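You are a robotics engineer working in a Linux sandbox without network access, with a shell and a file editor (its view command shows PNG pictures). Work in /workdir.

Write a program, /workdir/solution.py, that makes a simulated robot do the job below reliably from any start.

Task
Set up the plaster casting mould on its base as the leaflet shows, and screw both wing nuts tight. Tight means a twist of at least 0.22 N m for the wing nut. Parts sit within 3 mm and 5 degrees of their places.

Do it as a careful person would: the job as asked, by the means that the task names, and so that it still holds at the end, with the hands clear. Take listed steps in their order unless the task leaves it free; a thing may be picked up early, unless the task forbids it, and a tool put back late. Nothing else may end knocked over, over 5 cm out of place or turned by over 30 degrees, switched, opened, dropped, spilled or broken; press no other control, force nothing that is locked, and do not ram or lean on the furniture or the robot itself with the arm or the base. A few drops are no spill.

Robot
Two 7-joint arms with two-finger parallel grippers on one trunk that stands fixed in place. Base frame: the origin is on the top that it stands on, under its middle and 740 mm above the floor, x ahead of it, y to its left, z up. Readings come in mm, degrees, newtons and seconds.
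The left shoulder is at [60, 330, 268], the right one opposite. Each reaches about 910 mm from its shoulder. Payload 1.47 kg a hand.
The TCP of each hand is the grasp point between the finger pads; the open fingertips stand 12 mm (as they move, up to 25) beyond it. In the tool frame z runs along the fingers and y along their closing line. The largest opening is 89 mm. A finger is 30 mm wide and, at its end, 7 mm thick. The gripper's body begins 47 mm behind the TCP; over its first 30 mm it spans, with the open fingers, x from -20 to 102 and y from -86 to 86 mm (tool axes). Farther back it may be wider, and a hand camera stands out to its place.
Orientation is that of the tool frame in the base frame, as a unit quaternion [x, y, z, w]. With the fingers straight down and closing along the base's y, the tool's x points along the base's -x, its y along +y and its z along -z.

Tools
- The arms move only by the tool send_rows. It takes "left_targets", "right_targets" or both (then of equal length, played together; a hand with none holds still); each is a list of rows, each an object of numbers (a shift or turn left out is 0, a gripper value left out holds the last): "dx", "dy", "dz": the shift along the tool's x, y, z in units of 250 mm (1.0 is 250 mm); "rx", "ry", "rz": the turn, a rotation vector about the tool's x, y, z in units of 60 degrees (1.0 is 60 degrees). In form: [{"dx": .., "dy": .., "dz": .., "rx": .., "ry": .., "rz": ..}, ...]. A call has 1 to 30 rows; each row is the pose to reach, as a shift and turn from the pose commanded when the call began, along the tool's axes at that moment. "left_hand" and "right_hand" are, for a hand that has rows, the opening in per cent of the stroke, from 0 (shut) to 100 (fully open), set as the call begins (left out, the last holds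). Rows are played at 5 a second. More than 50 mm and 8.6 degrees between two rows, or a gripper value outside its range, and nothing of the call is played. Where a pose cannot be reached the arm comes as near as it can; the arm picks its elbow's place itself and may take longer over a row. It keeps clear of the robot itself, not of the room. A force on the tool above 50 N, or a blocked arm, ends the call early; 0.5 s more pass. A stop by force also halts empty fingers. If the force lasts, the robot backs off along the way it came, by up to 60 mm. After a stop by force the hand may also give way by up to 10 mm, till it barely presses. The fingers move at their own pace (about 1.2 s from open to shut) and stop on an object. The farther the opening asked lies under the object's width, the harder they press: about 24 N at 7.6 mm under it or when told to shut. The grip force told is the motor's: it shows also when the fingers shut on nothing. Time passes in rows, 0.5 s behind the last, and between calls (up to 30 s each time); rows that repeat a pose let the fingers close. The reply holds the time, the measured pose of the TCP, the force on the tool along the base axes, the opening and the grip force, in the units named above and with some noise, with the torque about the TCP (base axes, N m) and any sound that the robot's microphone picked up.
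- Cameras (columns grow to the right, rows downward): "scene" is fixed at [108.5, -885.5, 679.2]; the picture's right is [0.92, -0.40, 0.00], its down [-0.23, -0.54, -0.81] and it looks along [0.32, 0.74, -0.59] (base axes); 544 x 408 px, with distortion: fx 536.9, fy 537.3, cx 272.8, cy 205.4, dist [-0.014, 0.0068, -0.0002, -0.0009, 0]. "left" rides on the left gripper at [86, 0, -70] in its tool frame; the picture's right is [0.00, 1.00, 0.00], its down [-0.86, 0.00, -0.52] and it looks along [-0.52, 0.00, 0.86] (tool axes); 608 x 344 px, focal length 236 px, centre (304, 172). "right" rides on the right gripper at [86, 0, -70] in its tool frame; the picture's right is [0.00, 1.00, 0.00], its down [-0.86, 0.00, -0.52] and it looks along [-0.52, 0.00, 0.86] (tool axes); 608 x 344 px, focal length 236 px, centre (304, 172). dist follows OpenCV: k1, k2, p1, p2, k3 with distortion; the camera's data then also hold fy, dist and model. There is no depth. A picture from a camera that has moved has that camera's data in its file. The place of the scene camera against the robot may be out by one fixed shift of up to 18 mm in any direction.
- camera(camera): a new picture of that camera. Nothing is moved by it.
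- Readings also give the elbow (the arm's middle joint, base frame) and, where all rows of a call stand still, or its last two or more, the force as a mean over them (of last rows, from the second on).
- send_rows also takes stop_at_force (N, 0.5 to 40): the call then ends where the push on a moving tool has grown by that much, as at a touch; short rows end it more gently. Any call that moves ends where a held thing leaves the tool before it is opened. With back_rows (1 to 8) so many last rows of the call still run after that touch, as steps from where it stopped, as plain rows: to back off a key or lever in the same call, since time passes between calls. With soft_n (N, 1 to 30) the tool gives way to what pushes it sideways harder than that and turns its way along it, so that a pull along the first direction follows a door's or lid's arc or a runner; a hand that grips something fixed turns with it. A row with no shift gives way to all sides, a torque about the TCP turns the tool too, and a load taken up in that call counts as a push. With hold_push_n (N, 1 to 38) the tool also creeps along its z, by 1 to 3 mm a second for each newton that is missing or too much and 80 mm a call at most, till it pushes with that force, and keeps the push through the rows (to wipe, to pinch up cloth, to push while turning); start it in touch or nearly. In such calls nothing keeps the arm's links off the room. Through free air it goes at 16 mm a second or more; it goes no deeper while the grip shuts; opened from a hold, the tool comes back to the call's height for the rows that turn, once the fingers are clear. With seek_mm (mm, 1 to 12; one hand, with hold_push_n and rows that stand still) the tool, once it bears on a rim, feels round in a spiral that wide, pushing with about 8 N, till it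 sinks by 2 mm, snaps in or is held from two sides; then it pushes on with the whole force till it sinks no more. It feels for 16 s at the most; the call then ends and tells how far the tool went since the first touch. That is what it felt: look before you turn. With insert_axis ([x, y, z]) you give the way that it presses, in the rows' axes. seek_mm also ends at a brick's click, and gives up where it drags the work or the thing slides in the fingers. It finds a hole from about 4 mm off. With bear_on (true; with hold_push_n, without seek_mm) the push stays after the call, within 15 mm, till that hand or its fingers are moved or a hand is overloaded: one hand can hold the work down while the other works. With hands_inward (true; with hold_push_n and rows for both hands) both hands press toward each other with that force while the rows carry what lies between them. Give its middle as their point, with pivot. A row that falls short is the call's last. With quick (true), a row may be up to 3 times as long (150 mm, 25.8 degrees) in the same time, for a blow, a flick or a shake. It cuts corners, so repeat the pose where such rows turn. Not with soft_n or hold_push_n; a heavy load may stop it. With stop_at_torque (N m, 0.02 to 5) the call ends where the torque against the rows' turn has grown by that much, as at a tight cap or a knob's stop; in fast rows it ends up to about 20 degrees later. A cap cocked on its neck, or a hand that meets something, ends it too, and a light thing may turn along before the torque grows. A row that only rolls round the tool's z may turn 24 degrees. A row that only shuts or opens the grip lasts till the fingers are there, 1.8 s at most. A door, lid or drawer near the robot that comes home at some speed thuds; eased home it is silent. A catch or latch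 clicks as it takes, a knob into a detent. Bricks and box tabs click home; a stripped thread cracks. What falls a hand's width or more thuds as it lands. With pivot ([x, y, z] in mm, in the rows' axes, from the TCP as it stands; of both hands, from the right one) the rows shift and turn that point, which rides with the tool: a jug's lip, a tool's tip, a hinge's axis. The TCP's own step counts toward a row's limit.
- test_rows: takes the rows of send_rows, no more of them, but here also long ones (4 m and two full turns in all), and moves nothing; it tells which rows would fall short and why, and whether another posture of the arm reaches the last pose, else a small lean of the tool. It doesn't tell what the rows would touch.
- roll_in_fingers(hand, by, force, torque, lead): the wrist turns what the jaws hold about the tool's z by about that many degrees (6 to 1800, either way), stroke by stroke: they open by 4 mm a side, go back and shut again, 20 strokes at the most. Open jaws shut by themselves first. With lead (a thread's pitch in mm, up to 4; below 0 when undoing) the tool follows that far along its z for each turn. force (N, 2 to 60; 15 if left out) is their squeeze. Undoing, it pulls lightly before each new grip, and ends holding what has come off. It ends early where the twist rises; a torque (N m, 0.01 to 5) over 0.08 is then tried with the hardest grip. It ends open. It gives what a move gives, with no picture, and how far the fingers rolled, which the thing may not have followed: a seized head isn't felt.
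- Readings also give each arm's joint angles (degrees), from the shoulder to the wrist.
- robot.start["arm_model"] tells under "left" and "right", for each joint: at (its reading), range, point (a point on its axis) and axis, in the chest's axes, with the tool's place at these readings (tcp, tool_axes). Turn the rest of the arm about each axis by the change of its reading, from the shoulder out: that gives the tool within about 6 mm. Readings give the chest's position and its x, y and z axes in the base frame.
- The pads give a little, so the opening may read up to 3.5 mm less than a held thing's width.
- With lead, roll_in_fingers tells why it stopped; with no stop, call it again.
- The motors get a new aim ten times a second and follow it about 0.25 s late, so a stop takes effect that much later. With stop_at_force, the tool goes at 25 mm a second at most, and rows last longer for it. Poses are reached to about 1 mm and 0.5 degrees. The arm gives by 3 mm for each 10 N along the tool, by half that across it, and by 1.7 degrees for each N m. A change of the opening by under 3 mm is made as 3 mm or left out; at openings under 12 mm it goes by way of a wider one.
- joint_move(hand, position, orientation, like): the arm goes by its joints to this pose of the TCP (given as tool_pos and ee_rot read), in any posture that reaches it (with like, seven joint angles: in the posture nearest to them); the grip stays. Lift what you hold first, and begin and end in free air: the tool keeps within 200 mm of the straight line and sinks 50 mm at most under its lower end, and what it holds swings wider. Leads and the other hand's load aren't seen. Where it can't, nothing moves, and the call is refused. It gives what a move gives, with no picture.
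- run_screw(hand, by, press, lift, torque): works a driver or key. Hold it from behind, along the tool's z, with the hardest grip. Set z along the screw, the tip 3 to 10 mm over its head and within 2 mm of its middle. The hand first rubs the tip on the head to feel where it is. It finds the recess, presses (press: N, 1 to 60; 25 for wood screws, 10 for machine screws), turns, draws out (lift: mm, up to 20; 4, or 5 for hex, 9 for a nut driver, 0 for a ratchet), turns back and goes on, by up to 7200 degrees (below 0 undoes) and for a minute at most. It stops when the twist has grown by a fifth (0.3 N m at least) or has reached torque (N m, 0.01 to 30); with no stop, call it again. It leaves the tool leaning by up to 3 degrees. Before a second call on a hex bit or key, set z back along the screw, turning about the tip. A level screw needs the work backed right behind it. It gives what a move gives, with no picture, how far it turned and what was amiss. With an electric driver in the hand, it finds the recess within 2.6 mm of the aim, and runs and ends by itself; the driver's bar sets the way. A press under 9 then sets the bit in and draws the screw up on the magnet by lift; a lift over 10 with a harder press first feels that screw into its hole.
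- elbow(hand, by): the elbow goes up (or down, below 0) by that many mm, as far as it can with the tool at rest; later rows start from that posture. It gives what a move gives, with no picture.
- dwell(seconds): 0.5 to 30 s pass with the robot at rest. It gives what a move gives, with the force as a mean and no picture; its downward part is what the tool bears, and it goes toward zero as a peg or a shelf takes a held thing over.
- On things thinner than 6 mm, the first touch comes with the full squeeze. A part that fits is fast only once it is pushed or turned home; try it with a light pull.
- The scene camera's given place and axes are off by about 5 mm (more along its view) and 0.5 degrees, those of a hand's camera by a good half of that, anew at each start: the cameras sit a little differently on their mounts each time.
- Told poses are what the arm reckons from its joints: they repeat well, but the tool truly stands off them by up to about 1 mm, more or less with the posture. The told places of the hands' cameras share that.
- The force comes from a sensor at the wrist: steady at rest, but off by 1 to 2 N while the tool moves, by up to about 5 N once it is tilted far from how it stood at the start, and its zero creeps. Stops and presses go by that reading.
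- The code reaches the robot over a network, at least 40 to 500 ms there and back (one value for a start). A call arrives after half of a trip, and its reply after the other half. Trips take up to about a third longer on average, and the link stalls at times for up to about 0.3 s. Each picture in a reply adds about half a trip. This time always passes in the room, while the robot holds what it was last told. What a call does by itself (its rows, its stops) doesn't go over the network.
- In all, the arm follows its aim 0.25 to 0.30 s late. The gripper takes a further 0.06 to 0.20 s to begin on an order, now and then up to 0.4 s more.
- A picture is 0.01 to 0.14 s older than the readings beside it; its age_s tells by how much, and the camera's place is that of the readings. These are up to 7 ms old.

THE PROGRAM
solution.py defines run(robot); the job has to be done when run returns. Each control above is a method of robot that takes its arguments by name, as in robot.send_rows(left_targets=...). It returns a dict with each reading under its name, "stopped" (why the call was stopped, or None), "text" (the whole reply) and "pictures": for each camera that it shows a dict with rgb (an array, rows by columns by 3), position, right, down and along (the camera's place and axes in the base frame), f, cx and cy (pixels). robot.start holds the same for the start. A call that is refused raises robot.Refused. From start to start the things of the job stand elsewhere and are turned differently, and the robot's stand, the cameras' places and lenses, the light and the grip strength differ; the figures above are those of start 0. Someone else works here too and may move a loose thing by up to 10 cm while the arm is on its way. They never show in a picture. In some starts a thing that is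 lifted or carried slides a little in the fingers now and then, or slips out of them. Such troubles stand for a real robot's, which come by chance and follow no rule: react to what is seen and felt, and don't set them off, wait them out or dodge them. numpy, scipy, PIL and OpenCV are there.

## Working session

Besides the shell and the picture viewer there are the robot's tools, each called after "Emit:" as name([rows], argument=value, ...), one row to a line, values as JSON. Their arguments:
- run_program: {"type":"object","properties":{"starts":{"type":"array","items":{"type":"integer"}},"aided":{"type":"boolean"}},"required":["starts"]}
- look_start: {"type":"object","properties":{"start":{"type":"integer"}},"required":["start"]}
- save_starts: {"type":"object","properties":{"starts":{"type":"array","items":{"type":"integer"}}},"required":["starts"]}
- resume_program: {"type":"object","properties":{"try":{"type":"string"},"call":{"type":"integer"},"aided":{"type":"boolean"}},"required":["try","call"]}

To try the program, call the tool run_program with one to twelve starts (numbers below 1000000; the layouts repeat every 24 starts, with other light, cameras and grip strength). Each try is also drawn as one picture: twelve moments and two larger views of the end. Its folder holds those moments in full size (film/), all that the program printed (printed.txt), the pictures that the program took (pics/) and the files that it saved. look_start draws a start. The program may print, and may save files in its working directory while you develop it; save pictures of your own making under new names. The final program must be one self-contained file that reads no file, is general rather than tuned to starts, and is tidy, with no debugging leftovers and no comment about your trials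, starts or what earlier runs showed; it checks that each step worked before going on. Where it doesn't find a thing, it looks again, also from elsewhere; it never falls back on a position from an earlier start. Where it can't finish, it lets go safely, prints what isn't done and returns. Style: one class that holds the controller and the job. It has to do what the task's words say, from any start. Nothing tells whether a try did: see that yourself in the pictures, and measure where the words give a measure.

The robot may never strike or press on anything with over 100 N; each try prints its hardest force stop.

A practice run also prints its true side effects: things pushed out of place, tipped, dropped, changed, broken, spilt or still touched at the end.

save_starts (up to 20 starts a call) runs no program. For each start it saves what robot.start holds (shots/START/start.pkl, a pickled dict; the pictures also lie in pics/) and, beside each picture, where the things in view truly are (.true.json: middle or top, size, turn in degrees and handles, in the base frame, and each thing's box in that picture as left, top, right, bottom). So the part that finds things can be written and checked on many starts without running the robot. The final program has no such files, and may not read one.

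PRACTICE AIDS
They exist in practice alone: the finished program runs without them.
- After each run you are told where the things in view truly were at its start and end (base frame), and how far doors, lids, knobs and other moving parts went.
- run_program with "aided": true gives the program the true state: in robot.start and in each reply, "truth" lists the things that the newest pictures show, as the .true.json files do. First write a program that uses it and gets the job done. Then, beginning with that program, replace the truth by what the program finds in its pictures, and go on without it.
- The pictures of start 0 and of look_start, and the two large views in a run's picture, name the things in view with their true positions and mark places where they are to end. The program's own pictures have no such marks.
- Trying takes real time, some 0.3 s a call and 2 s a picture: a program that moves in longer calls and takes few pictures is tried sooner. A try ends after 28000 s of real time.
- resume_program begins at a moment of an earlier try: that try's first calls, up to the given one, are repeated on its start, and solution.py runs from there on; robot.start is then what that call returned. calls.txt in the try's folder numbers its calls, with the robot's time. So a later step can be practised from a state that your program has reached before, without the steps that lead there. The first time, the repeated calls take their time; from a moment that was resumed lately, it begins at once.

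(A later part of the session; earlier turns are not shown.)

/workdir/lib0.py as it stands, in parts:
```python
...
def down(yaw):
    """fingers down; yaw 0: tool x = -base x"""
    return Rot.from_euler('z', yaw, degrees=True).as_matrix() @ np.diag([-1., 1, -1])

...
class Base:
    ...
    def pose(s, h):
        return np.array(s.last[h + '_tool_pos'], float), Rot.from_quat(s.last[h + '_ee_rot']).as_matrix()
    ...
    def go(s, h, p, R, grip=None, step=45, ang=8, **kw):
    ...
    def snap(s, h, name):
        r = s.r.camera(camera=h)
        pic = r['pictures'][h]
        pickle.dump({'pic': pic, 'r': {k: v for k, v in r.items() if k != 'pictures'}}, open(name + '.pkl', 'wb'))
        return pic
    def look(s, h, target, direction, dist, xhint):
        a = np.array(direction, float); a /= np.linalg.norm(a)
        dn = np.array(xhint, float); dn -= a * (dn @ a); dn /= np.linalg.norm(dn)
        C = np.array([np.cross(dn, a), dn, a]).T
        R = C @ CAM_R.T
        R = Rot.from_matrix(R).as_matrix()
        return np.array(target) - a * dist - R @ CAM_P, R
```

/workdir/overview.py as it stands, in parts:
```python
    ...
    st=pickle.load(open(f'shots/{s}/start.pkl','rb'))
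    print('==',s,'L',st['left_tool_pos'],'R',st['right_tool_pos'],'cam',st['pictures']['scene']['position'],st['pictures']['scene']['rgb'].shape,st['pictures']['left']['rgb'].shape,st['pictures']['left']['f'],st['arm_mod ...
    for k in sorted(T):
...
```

```bash
cd /workdir; cat > pv.py <<'E'
import sys,pickle,cv2,numpy as np
def load(f): return pickle.load(open(f,'rb'))
def pm(run,names,out,cols=2,scale=1.6,gain=1.0):
    ims=[]
    for n in names:
        im=load(f'{run}/{n}.pkl')['pic']['rgb'][...,::-1]
        im=np.clip(im*gain,0,255).astype(np.uint8)
        im=cv2.resize(im,None,fx=scale,fy=scale,interpolation=cv2.INTER_CUBIC)
        cv2.putText(im,n,(4,14),0,0.5,(0,255,255),1); ims.append(im)
    while len(ims)%cols: ims.append(ims[0]*0)
    cv2.imwrite(out,np.vstack([np.hstack(ims[i:i+cols]) for i in range(0,len(ims),cols)]))
E
python3 -c "
from pv import *
r='runs/005_start2'
pm(r,['base0','base1','base2','base3','base4','pink'],'v/a.png')
pm(r,['blue','nut0','nut1','nut2','long0','long1'],'v/b.png')
pm(r,['long2','end0','end1','cl0','cl1','cl2'],'v/c.png')
"
```

```text
(no output)
```

View /workdir/v/a.png

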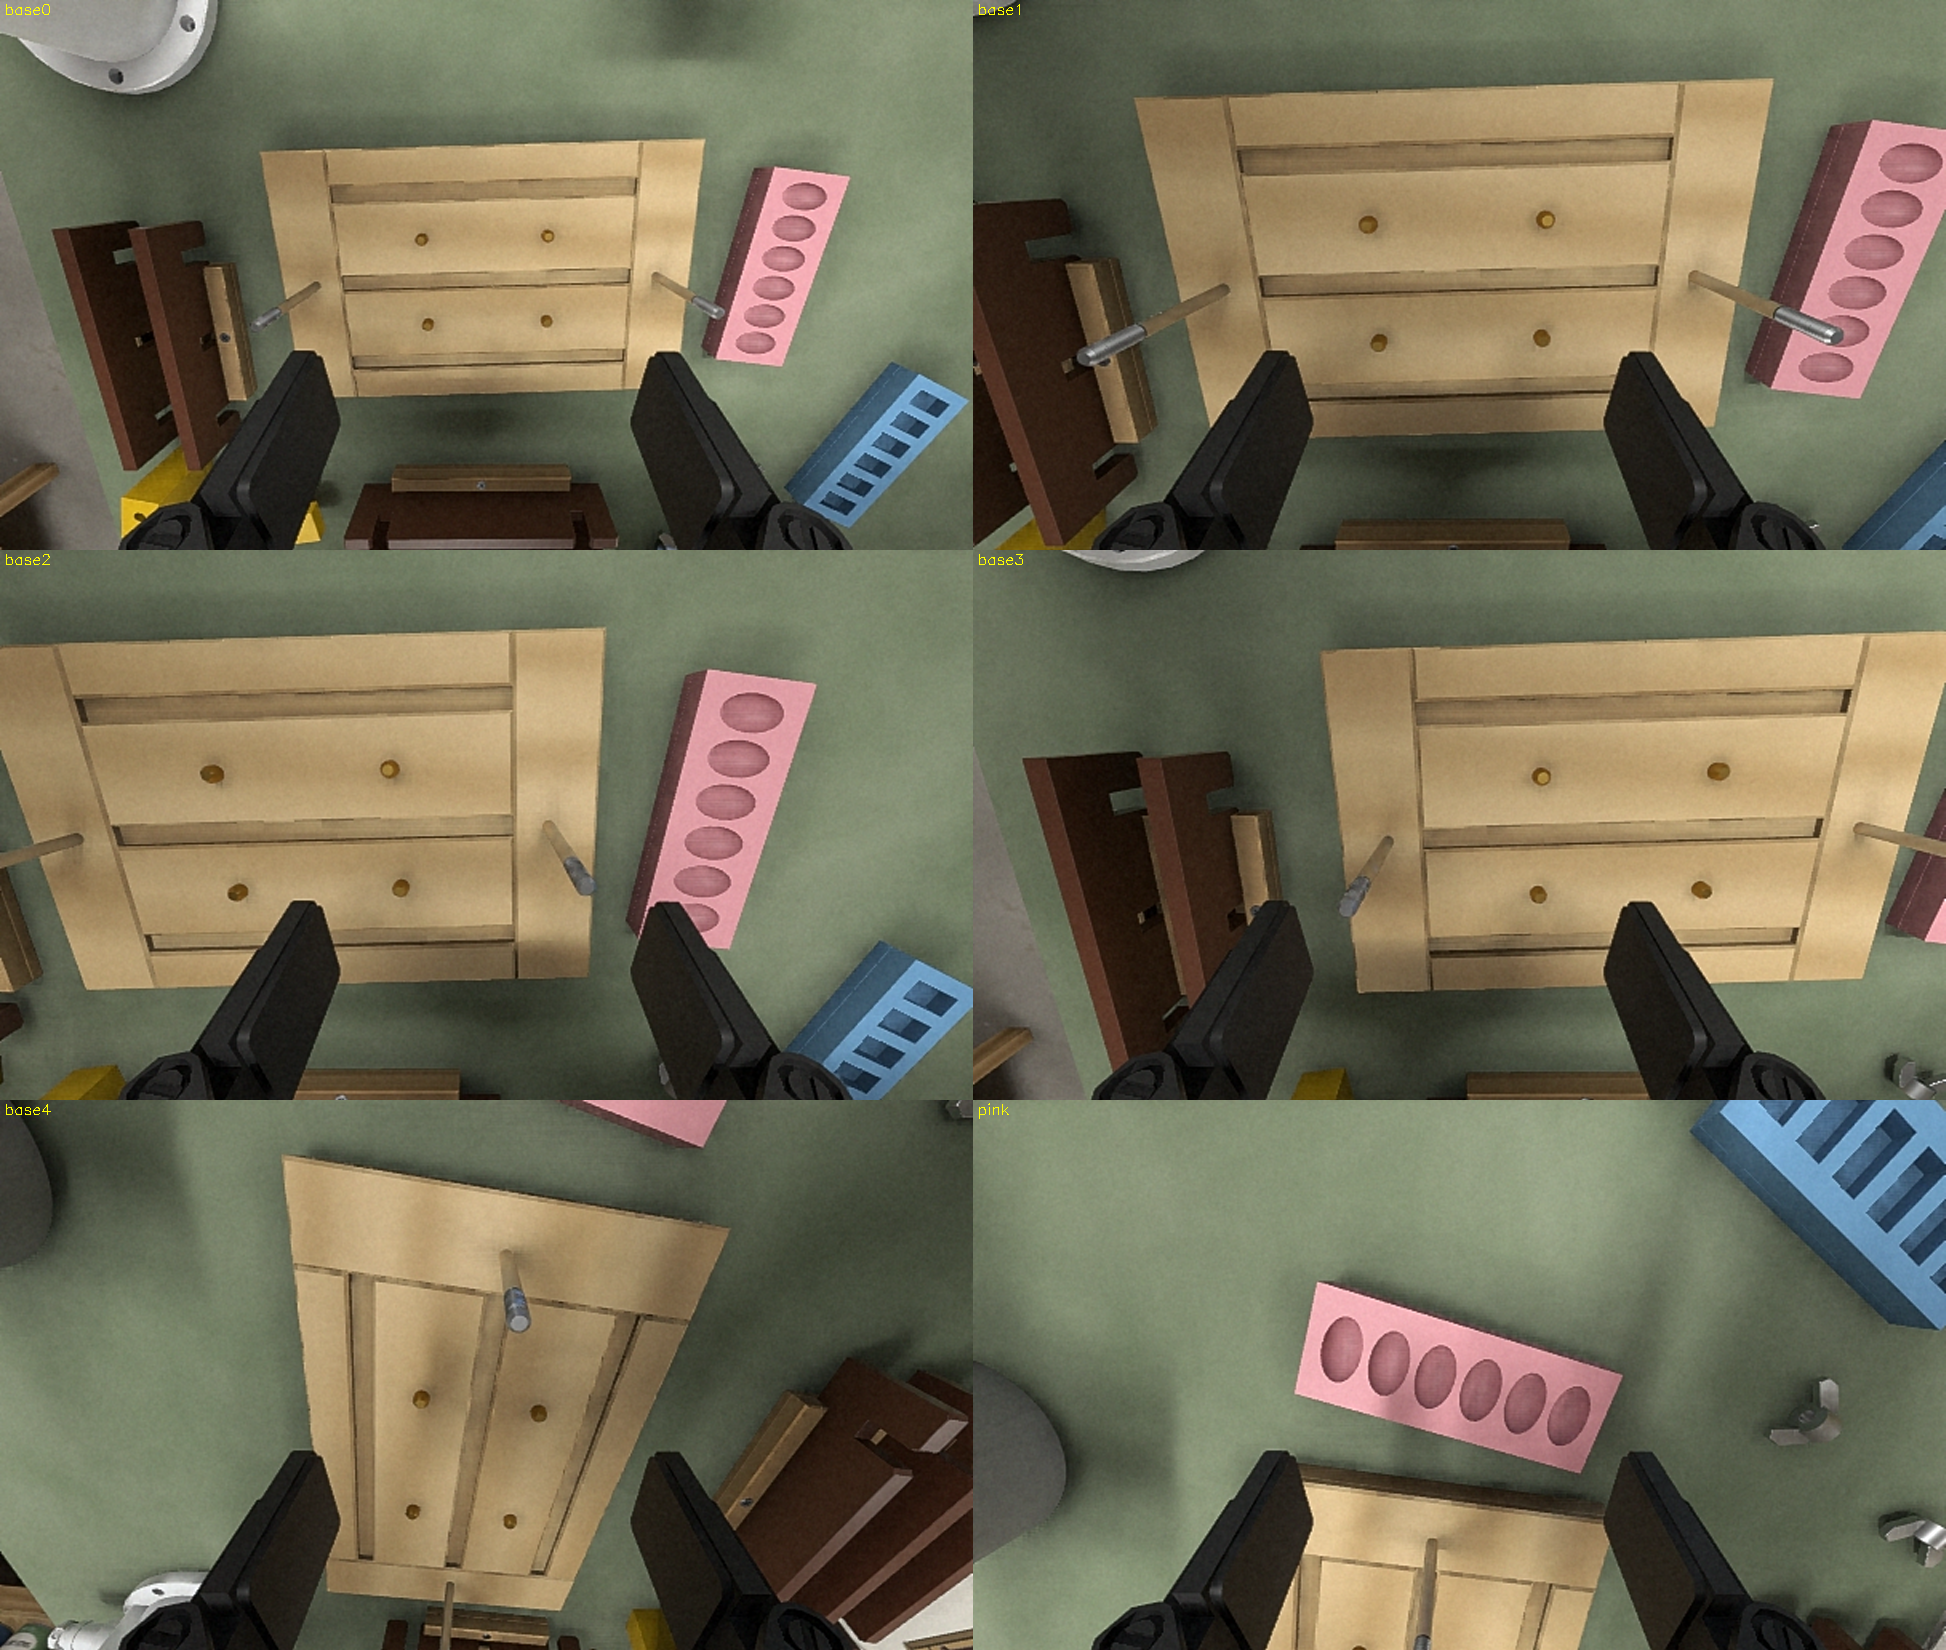

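View /workdir/v/b.png

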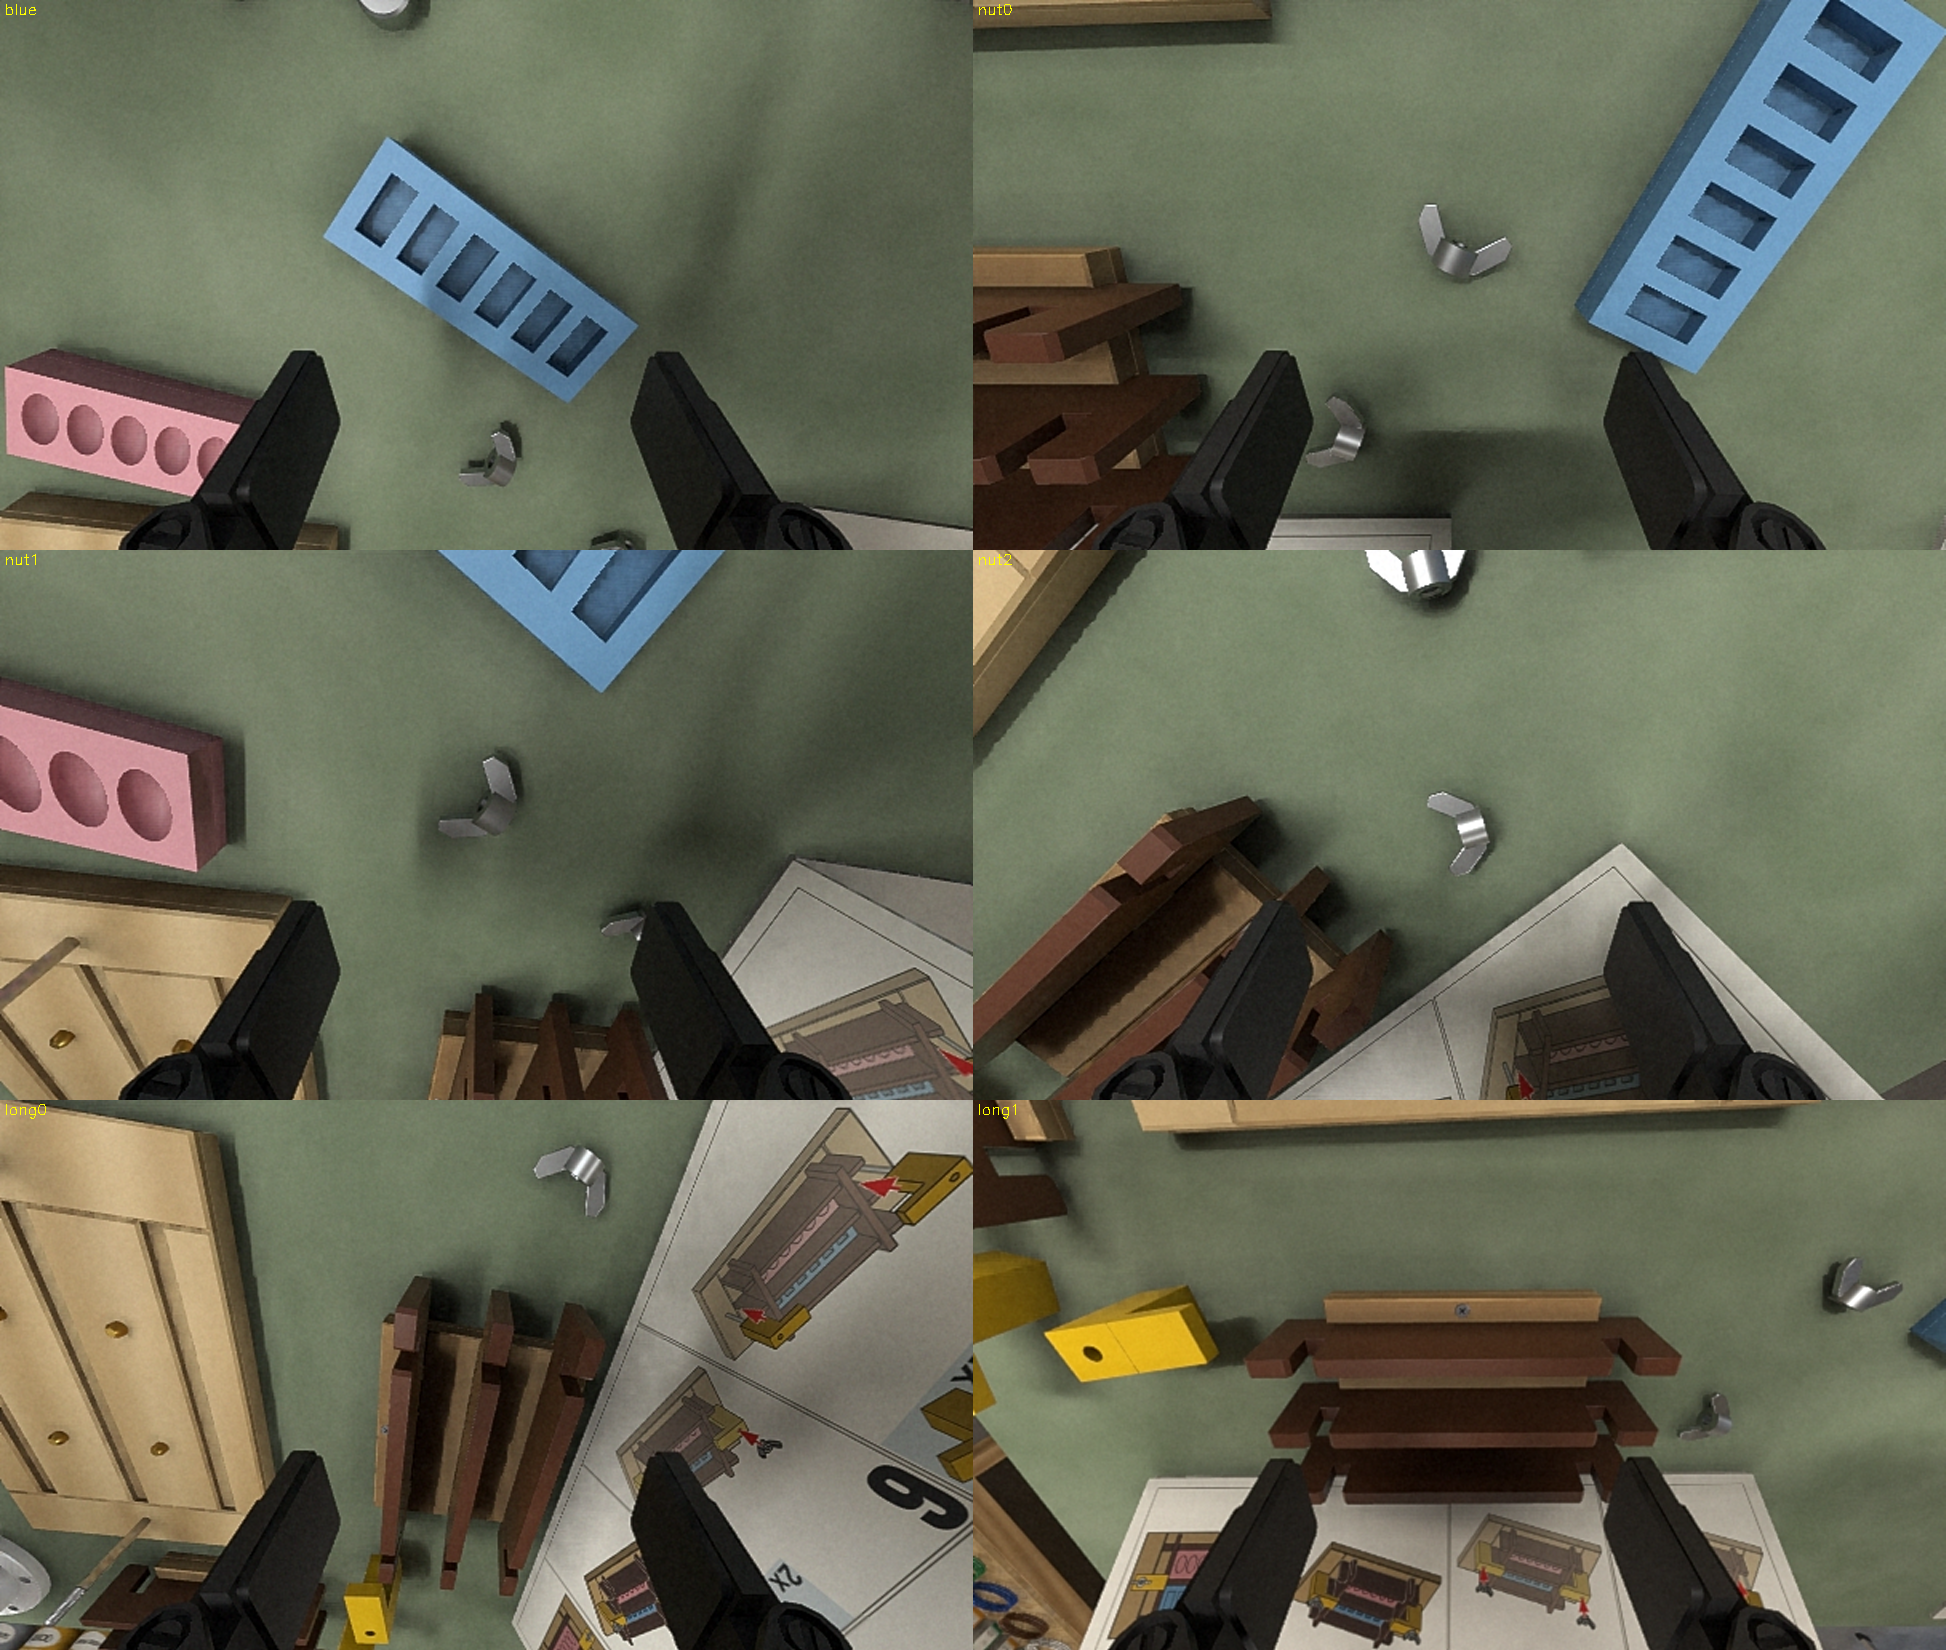

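View /workdir/v/c.png

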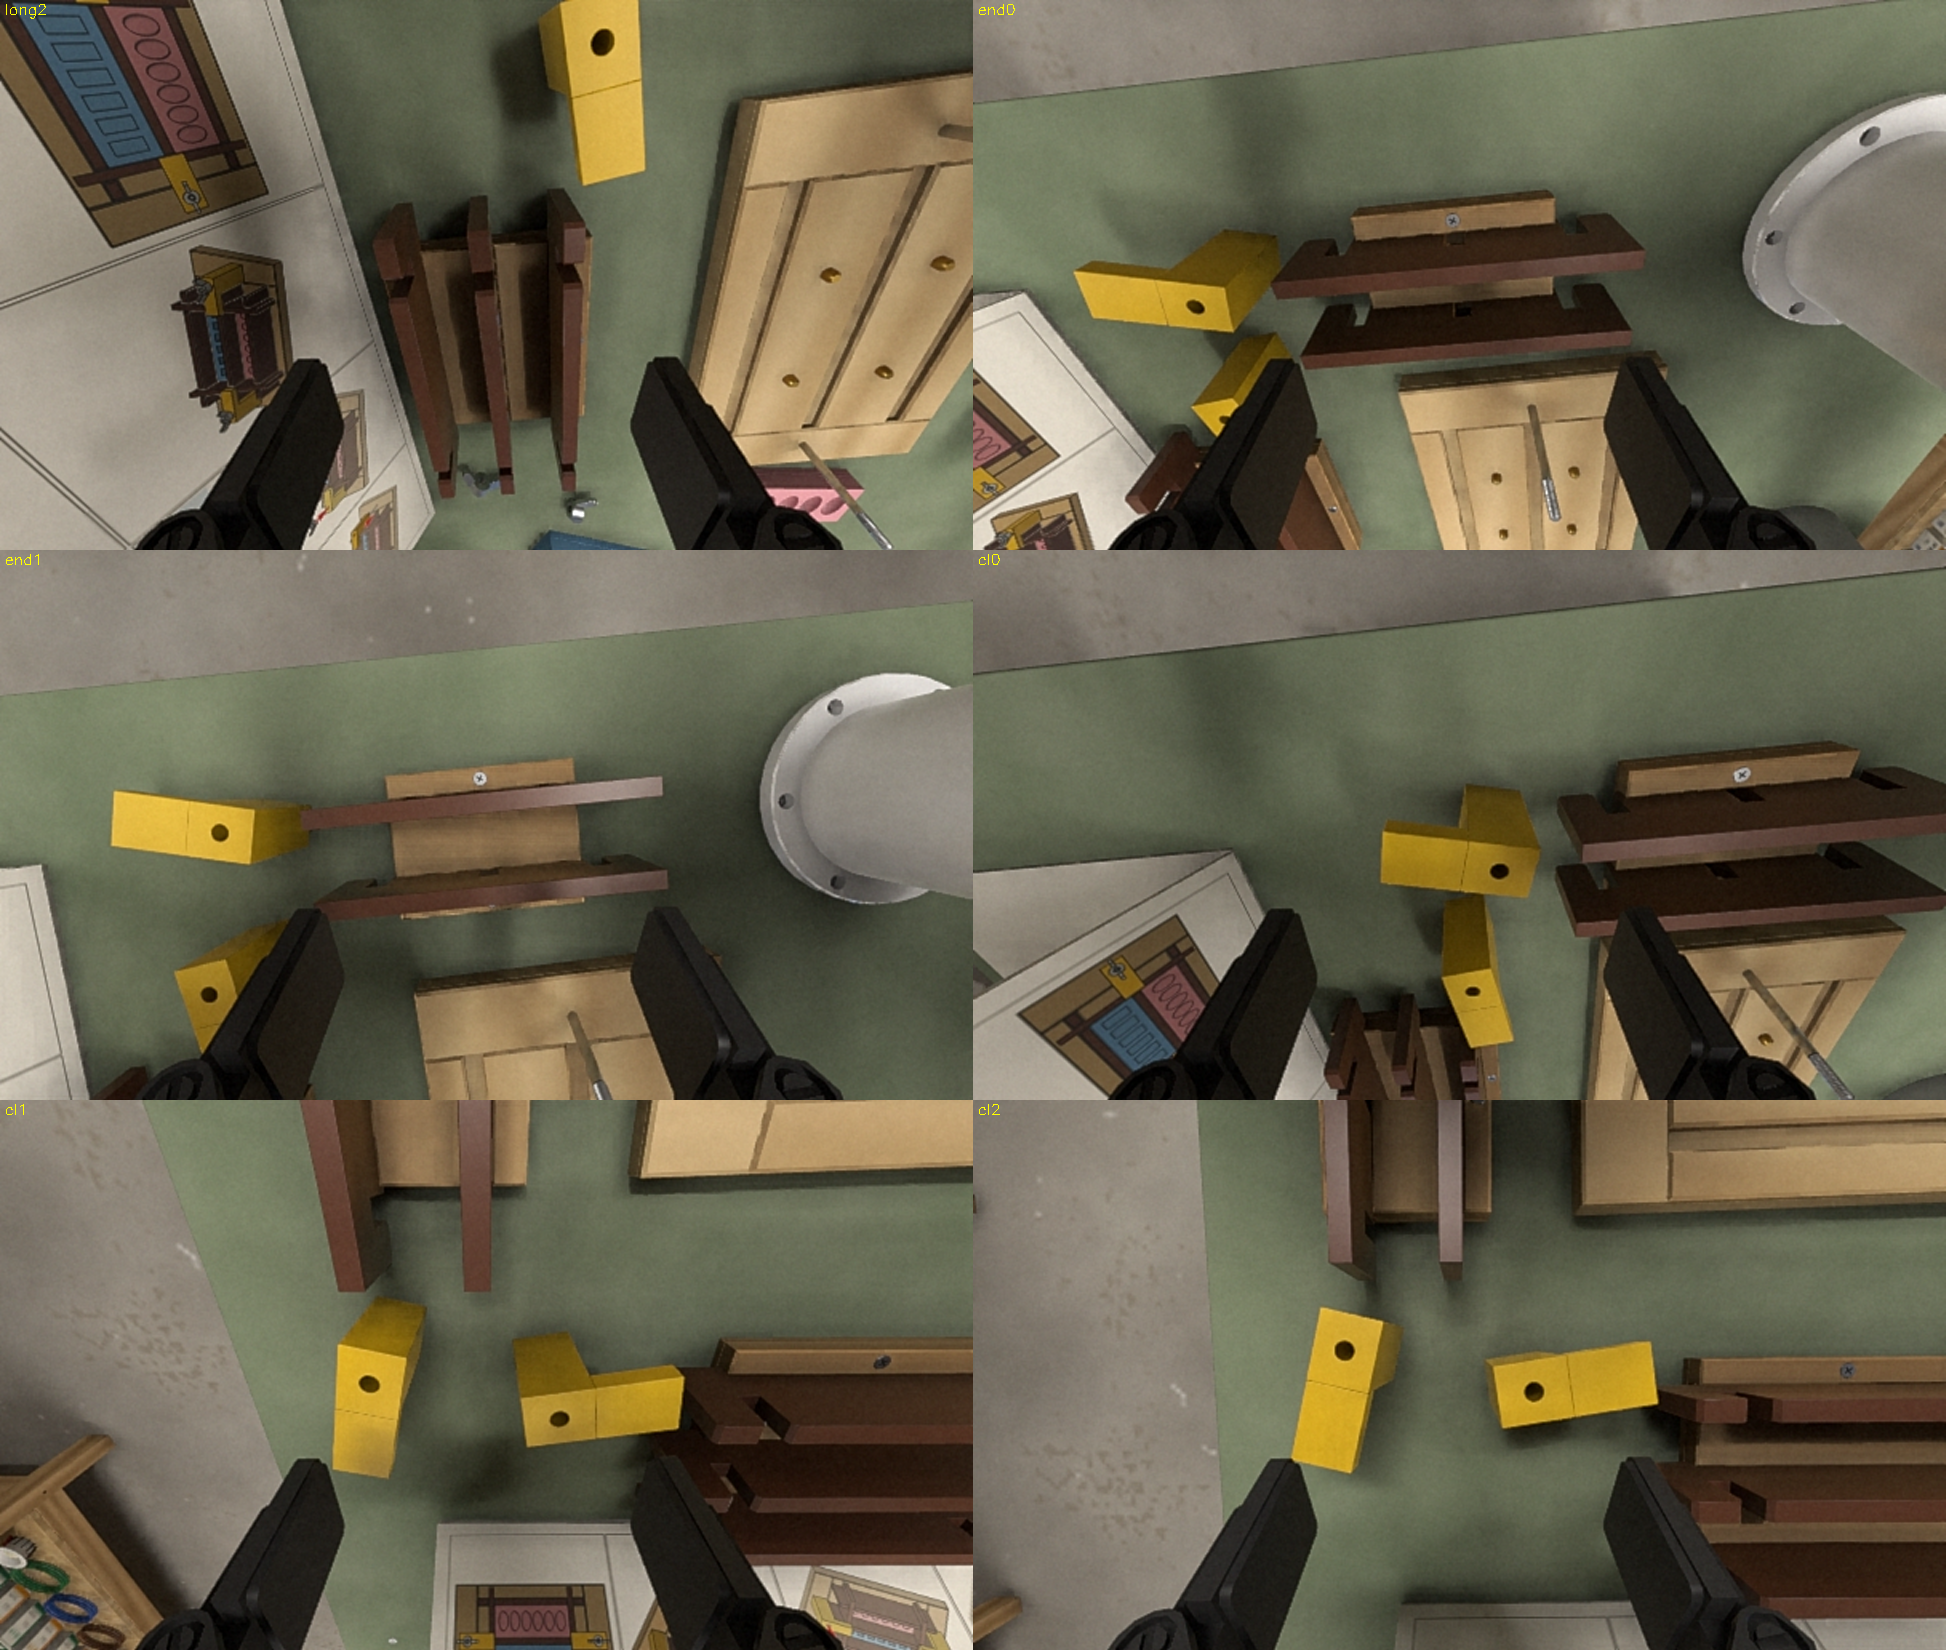

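```bash
cd /workdir; cat > rect.py <<'E'
import numpy as np,cv2,pickle
def proj(p,X):
    d=X-p['position']; z=d@p['along']
    return np.stack([p['cx']+p['f']*(d@p['right'])/z,p['cy']+p['f']*(d@p['down'])/z],-1)
def rect(p,o,a,b,ra,rb,res=5,grid=10,gain=1.0):
    o,a,b=map(lambda v:np.array(v,float),(o,a,b))
    A=np.arange(ra[0],ra[1],1/res); B=np.arange(rb[1],rb[0],-1/res)
    X=o+A[None,:,None]*a+B[:,None,None]*b
    uv=proj(p,X).astype(np.float32)-0.5
    im=cv2.remap(np.ascontiguousarray(p['rgb'][...,::-1]),uv[...,0],uv[...,1],cv2.INTER_CUBIC)
    im=np.clip(255*(im/255.)**(1/gain),0,255).astype(np.uint8)
    ov=im.copy()
    for g in range(int(np.ceil(ra[0]/grid))*grid,int(ra[1]),grid):
        x=int((g-ra[0])*res); cv2.line(ov,(x,0),(x,im.shape[0]),(255,255,0),1); cv2.putText(im,str(g),(x+1,10),0,0.35,(0,255,255),1)
    for g in range(int(np.ceil(rb[0]/grid))*grid,int(rb[1]),grid):
        y=int((rb[1]-g)*res); cv2.line(ov,(0,y),(im.shape[1],y),(255,255,0),1); cv2.putText(im,str(g),(1,y-1),0,0.35,(0,255,255),1)
    return cv2.addWeighted(im,0.8,ov,0.2,0)
def ax(yaw): 
    c,s=np.cos(np.radians(yaw)),np.sin(np.radians(yaw)); return np.array([c,s,0]),np.array([-s,c,0])
def L(n,r='runs/005_start2'): return pickle.load(open(f'{r}/{n}.pkl','rb'))['pic']
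def tri(obs):
    A=np.zeros((3,3));b=np.zeros(3)
    for p,(u,v) in obs:
        d=p['along']+p['right']*(u-p['cx'])/p['f']+p['down']*(v-p['cy'])/p['f']; d/=np.linalg.norm(d)
        M=np.eye(3)-np.outer(d,d); A+=M; b+=M@p['position']
    return np.linalg.solve(A,b)
E
python3 - <<'E'
from rect import *
s=1/1.6
print(tri([(L('base1'),((1772-973)*s,79*s)),(L('base2'),(605*s,(628-550)*s)),(L('base0'),(705*s,139*s)),(L('base4'),(284*s,(1157-1100)*s))]))
print(tri([(L('base1'),((1135-973)*s,98*s)),(L('base3'),((1322-973)*s,(651-550)*s)),(L('base0'),(261*s,152*s))]))
print('stud',tri([(L('base1'),((1838-973)*s,336*s)),(L('base2'),(588*s,(887-550)*s)),(L('base0'),(721*s,314*s)),(L('base4'),(519*s,(1323-1100)*s))]))
print('peg',tri([(L('base1'),((1547-973)*s,221*s)),(L('base3'),((1721-973)*s,(772-550)*s)),(L('base2'),(390*s,(771-550)*s)),(L('base4'),(422*s,(1402-1100)*s))]))
a,b=ax(-88)
im=rect(L('base1'),[239,-112,14],a,b,(-145,145),(-95,95),6)
cv2.imwrite('v/a.png',im)
E
```

```text
[150.4166091   21.45784664  19.55190721]
[ 158.23342883 -247.14080636   21.87154668]
stud [235.72294368   1.3781783   91.51067524]
peg [209.24861723 -71.81530288  25.27811751]
```

View /workdir/v/a.png

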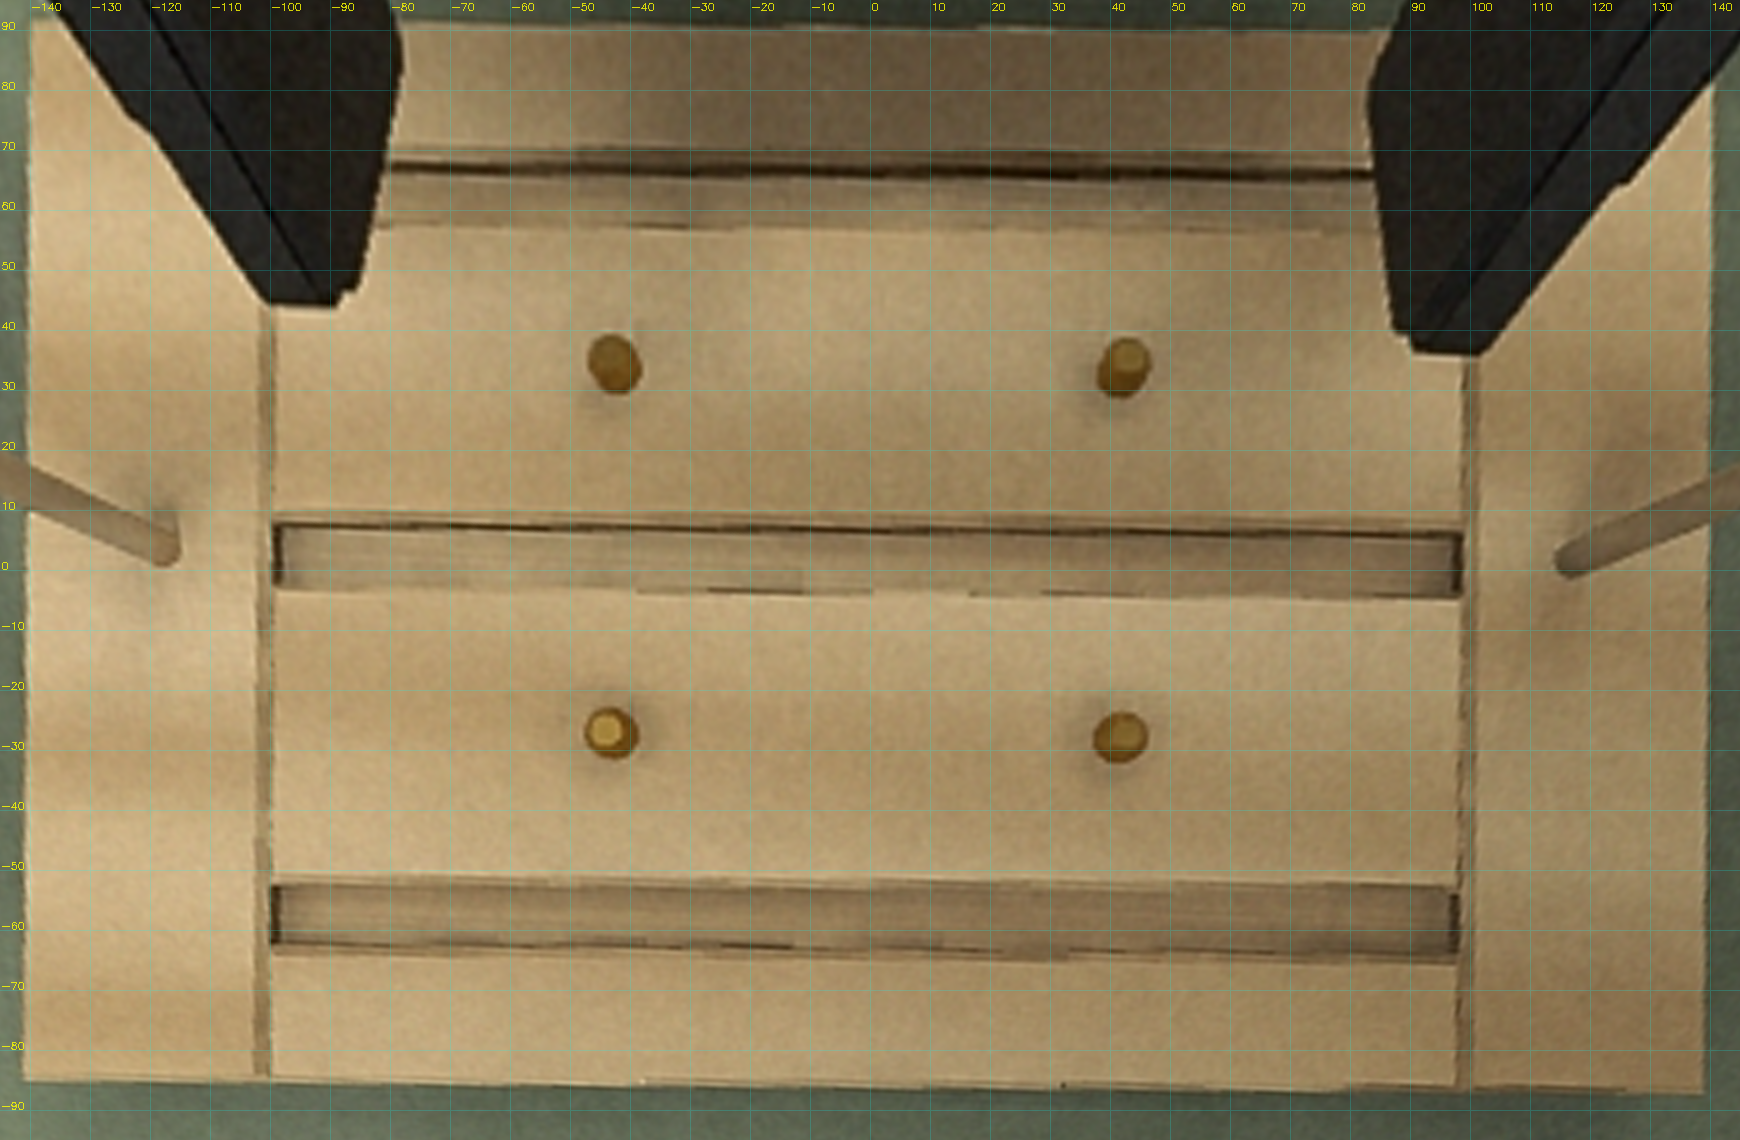

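```bash
cd /workdir; python3 - <<'E'
import pickle,numpy as np
from scipy.spatial.transform import Rotation as Rot
np.set_printoptions(precision=2,suppress=True,linewidth=150)
for s in (0,5,9):
  st=pickle.load(open(f'shots/{s}/start.pkl','rb'))
  for h in ('left','right'):
    m=st['arm_model'][h]
    def fk(q):
        R=np.eye(3);t=np.zeros(3);P=[];A=[]
        for p,a,q0,qq in zip(m['point'],m['axis'],m['at'],q):
            p=np.array(p);a=np.array(a)/np.linalg.norm(a)
            P.append(R@p+t);A.append(R@a)
            Ri=Rot.from_rotvec(a*(qq-q0),degrees=True).as_matrix()
            t=R@(p-Ri@p)+t;R=R@Ri
        return np.array(P),np.array(A),R@np.array(m['tcp'])+t,R@np.array(m['tool_axes']).T
    P,A,t,R=fk(np.zeros(7))
    if s==0: print(h,'\n',np.hstack([P,A]),t,'\n',R)
    else: print(h,t)
for s in range(24):
  st=pickle.load(open(f'shots/{s}/start.pkl','rb'))
  out=[]
  for h in ('left','right'):
    p=st['pictures'][h];R=Rot.from_quat(st[h+'_ee_rot']).as_matrix()
    out+=[R.T@(p['position']-st[h+'_tool_pos']),p['f'],'dist' in p]
  print(s,*out)
E
```

```text
left 
 [[ 60.   330.     0.     0.     0.    -1.  ]
 [ 60.   330.     0.     0.     1.     0.  ]
 [ 60.06 329.99 293.03  -0.    -0.    -1.  ]
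 [112.49 330.   292.99   0.     1.    -0.  ]
 [ 34.96 330.01 635.51   0.     0.    -1.  ]
 [ 34.96 330.01 635.51   0.     1.     0.  ]
 [-41.03 330.01 732.48   0.     0.    -1.  ]] [-41.06 330.05 882.28] 
 [[-1. -0. -0.]
 [ 0. -1. -0.]
 [-0. -0.  1.]]
right 
 [[  60.   -330.      0.      0.      0.      1.  ]
 [  60.   -330.      0.      0.      1.      0.  ]
 [  60.01 -330.    293.01    0.     -0.      1.  ]
 [ 112.56 -330.03  293.04   -0.      1.     -0.  ]
 [  35.12 -329.96  635.54    0.      0.      1.  ]
 [  35.12 -329.96  635.54   -0.      1.     -0.  ]
 [ -40.85 -330.03  732.55    0.      0.      1.  ]] [ -40.79 -330.01  882.35] 
 [[-1.  0.  0.]
 [-0. -1.  0.]
 [ 0.  0.  1.]]
left [-40.97 329.95 882.4 ]
right [ -41.11 -330.11  882.39]
left [-41.16 329.92 882.28]
right [ -40.98 -330.14  882.33]
0 [ 86.8  -0.3 -69.4] 236.1 False [ 86.4   0.  -69.6] 236.1 False
1 [ 86.36   0.73 -69.67] 236.1 False [ 86.    0.4 -69.6] 236.1 False
2 [ 86.9    0.07 -69.6 ] 236.1 False [ 86.46   0.47 -69.87] 236.1 False
3 [ 86.4   0.5 -69.6] 236.1 False [ 85.9   0.3 -69.9] 236.1 False
4 [ 85.7   0.4 -69.5] 236.1 False [ 86.    -0.27 -69.8 ] 236.1 False
5 [ 85.6   -0.32 -69.6 ] 236.1 False [ 86.5   -0.03 -69.6 ] 236.1 False
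6 [ 85.66  -0.54 -69.67] 236.1 False [ 86.7  -0.3 -69.7] 236.1 False
7 [ 86.2   0.6 -69.7] 236.1 False [ 85.9   0.4 -69.6] 236.1 False
8 [ 86.3  -0.4 -69.4] 236.1 False [ 86.6  -0.2 -69.5] 236.1 False
9 [ 85.6    0.17 -69.6 ] 236.1 False [ 86.   -0.3 -69.5] 236.1 False
10 [ 86.3   0.8 -69.4] 236.1 False [ 86.2   0.3 -69.6] 236.1 False
11 [ 86.1   0.6 -69.2] 236.1 False [ 85.7  -0.2 -69.5] 236.1 False
12 [ 86.54   0.6  -69.53] 236.1 False [ 86.1  -0.2 -70. ] 236.1 False
13 [ 85.9  -0.4 -69.6] 236.1 False [ 86.46  -0.44 -69.87] 236.1 False
14 [ 86.5   0.2 -69.8] 236.1 False [ 85.9   0.3 -69.9] 236.1 False
15 [ 85.4    0.43 -69.2 ] 236.1 False [ 85.9   -0.51 -69.3 ] 236.1 False
16 [ 85.6   0.8 -69.8] 236.1 False [ 85.74  -0.23 -69.43] 236.1 False
17 [ 86.    -0.57 -69.3 ] 236.1 False [ 86.7   -0.14 -69.5 ] 236.1 False
18 [ 86.9   -0.36 -69.4 ] 236.1 False [ 86.7    0.47 -69.8 ] 236.1 False
19 [ 86.1   -0.37 -69.7 ] 236.1 False [ 86.6   -0.34 -70.  ] 236.1 False
20 [ 86.4   0.2 -69.4] 236.1 False [ 86.44   0.2  -69.73] 236.1 False
21 [ 86.6   -0.43 -69.7 ] 236.1 False [ 86.4   0.4 -69.9] 236.1 False
22 [ 85.8   0.2 -69.6] 236.1 False [ 86.2  -0.4 -69.9] 236.1 False
23 [ 86.3   -0.43 -69.5 ] 236.1 False [ 86.8   -0.01 -69.7 ] 236.1 False
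```

```bash
cd /workdir; cat >> lib0.py <<'E'

    def fk(s, h, q):
        m = s.r.start['arm_model'][h] if 'arm_model' in s.r.start else None
        R = np.eye(3); t = np.array([0, 0, 268.]); P = []; A = []
        for p, a, q0, qq in zip(m['point'], m['axis'], m['at'], q):
            p = np.array(p); a = np.array(a) / np.linalg.norm(a)
            P.append(R @ p + t); A.append(R @ a)
            Ri = cv2.Rodrigues(a * np.radians(qq - q0))[0]
            t = R @ (p - Ri @ p) + t; R = R @ Ri
        return np.array(P), np.array(A), R @ np.array(m['tcp']) + t, R @ np.array(m['tool_axes']).T
    def ik(s, h, p, R):
        sg = -1 if h == 'left' else 1
        sh = np.array([60, 330 if h == 'left' else -330])
        w = np.array(p) - R[:, 2] * 220
        phi = np.degrees(np.arctan2(w[1] - sh[1], w[0] - sh[0]))
        psi = np.degrees(np.arctan2(-R[1, 0], -R[0, 0]))
        q = np.array([sg * phi, 0, 0, 110, 0, 70, sg * (180 - (psi - phi) % 360)])
        for i in range(60):
            P, A, t, Rq = s.fk(h, q)
            e = np.r_[(p - t) / 300, cv2.Rodrigues(R @ Rq.T)[0].ravel()]
            J = np.vstack([np.cross(A, t - P).T / 300, A.T]); J[:, 2] = 0
            d = J.T @ np.linalg.solve(J @ J.T + 1e-3 * np.eye(6), e)
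            q = q + np.degrees(d) * min(1, 0.3 / (abs(d).max() + 1e-9))
            if np.linalg.norm(e) < 1e-4: break
        return q, np.linalg.norm(e) * 300
    def jump(s, h, p, R):
        p = np.array(p, float)
        q, e = s.ik(h, p, R)
        s.last = s.r.joint_move(hand=h, position=[float(v) for v in p], orientation=[float(v) for v in Rot.from_matrix(R).as_quat()], like=[float(v) for v in q])
        s.cmd[h] = (p, R)
        pm, Rm = s.pose(h)
        print('jump', h, np.round(p, 1), 'err', np.round(pm - p, 1), round(np.degrees(Rot.from_matrix(Rm.T @ R).magnitude()), 2), s.last['stopped'], s.last['t'], s.last[h + '_joint angles'], np.round(q), round(e, 1))
    def grip(s, h, pc):
        s.last = s.r.send_rows(**{h + '_targets': [{}], h + '_hand': pc})
        print('grip', h, pc, s.last[h + '_finger_gap'], s.last[h + '_gripper_force'], s.last['t'], s.last[h + '_tool_pos'], s.last[h + '_wrist_force'])
    def viewpose(s, t, dist, az, el=90):
        a = np.array([np.cos(np.radians(az)), np.sin(np.radians(az)), 0])
        d = a * np.cos(np.radians(el)) + np.array([0, 0, -np.sin(np.radians(el))])
        dn = a * np.sin(np.radians(el)) + np.array([0, 0, np.cos(np.radians(el))])
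        return s.look(None, t, d, dist, dn)
E
cat lib0.py > solution.py; cat >> solution.py <<'E'

def run(robot):
    b = Base(robot)
    b.jump('left',[300,60,250],down(180))
    b.snap('left','pole0')
    b.jump('left',[250,0,350],down(180))
    b.snap('left','pole1')
    b.jump('left',[300,150,250],down(200))
    b.snap('left','pole2')
    b.jump('left',[380,100,170],down(90))
    p,R=b.viewpose([380,100,200],260,90,20)
    print(p)
    b.jump('right',p+[0,-80,30],R)
    b.go('right',p,R)
    for g in (100,55,28,10,0):
        b.grip('left',g); b.snap('right','gx%d'%g); b.snap('left','own%d'%g)
    b.go('left',[380,100,170],down(180))
    b.snap('right','gy0')
    b.grip('left',100); b.snap('right','gy100')
    b.go('left',[380,100,170],down(270))
    b.snap('right','gz100')
    b.grip('left',10); b.snap('right','gz10')
E
```

```text
(no output)
```

Emit:
run_program(starts=[2])

```text
start 2: the program ran to its end; ended at 37 s after 32 calls; force stops 0; side effects: none; picture: runs/006_start2/film.png
truly, at the start (base frame, mm): mould base middle [239.0, -112.0, 44.0], turned -88.0 degrees; pink bead mould middle [234.0, 81.0, 10.0], turned -7.0 degrees; blue dentil mould middle [376.0, 188.0, 10.0], turned -27.0 degrees; long board middle [417.0, -115.0, 31.0], turned -90.0 degrees; long board middle [457.0, -115.0, 31.0], turned -90.0 degrees; long board middle [497.0, -115.0, 31.0], turned -90.0 degrees; end board middle [280.0, -304.0, 28.0], turned 0.0 degrees; clamp block middle [407.0, -257.0, 27.0], turned 99.0 degrees; end board middle [280.0, -346.0, 28.0], turned 0.0 degrees; clamp block middle [409.0, -348.0, 27.0], turned -13.0 degrees; wing nut middle [397.0, 90.0, 8.0], turned -115.0 degrees; wing nut middle [480.0, 38.0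, 8.0], turned -23.0 degrees; mould leaflet middle [626.0, -124.0, 133.0], turned -90.0 degrees
truly, at the end (base frame, mm): mould base middle [239.0, -112.0, 44.0], turned -88.0 degrees; pink bead mould middle [234.0, 81.0, 10.0], turned -7.0 degrees; blue dentil mould middle [376.0, 188.0, 10.0], turned -27.0 degrees; long board middle [417.0, -115.0, 31.0], turned -90.0 degrees; long board middle [457.0, -115.0, 31.0], turned -90.0 degrees; long board middle [497.0, -115.0, 31.0], turned -90.0 degrees; end board middle [280.0, -304.0, 28.0], turned 0.0 degrees; clamp block middle [407.0, -257.0, 27.0], turned 99.0 degrees; end board middle [280.0, -346.0, 28.0], turned 0.0 degrees; clamp block middle [409.0, -348.0, 27.0], turned -13.0 degrees; wing nut middle [397.0, 90.0, 8.0], turned -115.0 degrees; wing nut middle [480.0, 38.0, 8.0], turned -23.0 degrees; dimmer knob middle [320.0, 290.0, 7.0], turned -90.0 degrees; dimmer knob middle [260.0, 290.0, 7.0], turned -90.0 degrees; dimmer knob middle [320.0, 344.0, 7.0], turned -90.0 degrees; dimmer knob middle [260.0, 344.0, 7.0], turned -90.0 degrees
jump left [300.  60. 250.] err [ 0.4  0.2 -0.3] 0.32 None 4.4 [48.2, -21.7, 0.2, 134.8, -0.1, 67.1, 48.3] [ 48. -22.   0. 135.   0.  67.  48.] 0.0
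jump left [250.   0. 350.] err [-0.1  0.1  0. ] 0.4 None 6.1 [57.2, -18.8, 2.5, 115.9, 0.6, 83.0, 59.3] [ 60. -19.   0. 116.   0.  83.  60.] 0.0
jump left [300. 150. 250.] err [ 0.2  0.4 -0.4] 0.27 None 7.9 [35.1, -35.2, 1.3, 144.7, 1.0, 70.2, 56.0] [ 37. -35.   0. 144.   0.  70.  57.] 0.0
jump left [380. 100. 170.] err [-0.2 -0.5 -0.2] 0.16 None 11.4 [35.2, -10.1, 0.6, 137.9, 0.1, 52.2, -54.3] [ 36. -10.   0. 138.   0.  52. -54.] 0.0
[380.         -33.43435538 288.32877751]
jump right [ 380.  -113.4  318.3] err [-0.2 -0.1  0.1] 0.24 None 13.6 [13.6, -29.3, 0.8, 138.1, 41.7, 66.6, 88.9] [ 14. -29.   0. 138.  42.  66.  89.] 0.0
go right [380.  -33.4 288.3] err [ 0.3 -0.3 -0. ] 0.38 None 14.8 [18.1, -22.1, 9.7, 137.6, 47.9, 54.7, 92.3] []
grip left 100 88.8 0.1 15.8 [379.6, 99.6, 169.9] [0.1, -0.2, 0.5]
grip left 55 48.8 0.1 18.3 [379.7, 99.6, 169.9] [0.2, -0.2, 0.4]
grip left 28 24.8 0.1 20.5 [379.7, 99.6, 169.8] [0.1, -0.2, 0.4]
grip left 10 8.0 0.1 22.8 [379.7, 99.6, 169.8] [0.2, 0.0, 0.2]
grip left 0 0.0 22.5 24.6 [379.7, 99.6, 169.7] [0.0, -0.1, 0.4]
go left [380 100 170] err [-0.3 -0.4 -0.1] 0.2 None 28.4 [26.6, -10.3, 8.9, 138.0, 2.2, 52.2, 34.1] []
grip left 100 88.3 0.2 30.9 [379.8, 99.8, 169.8] [0.0, -0.1, 0.6]
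go left [380 100 170] err [-0.2 -0.1 -0.1] 0.4 None 34.5 [17.7, -10.9, 17.5, 138.2, 4.2, 52.0, 122.7] []
grip left 10 9.6 0.0 36.7 [379.8, 99.9, 169.7] [0.5, 0.0, 0.3]
```

```bash
cd /workdir; python3 -c "
from pv import *
r='runs/006_start2'
pm(r,['pole0','pole1','pole2','gx100','gx55','gx10'],'v/a.png',scale=1.5)
pm(r,['gy0','gy100','gz100','gz10','own28','own10'],'v/b.png',scale=1.5)
"
```

```text
(no output)
```

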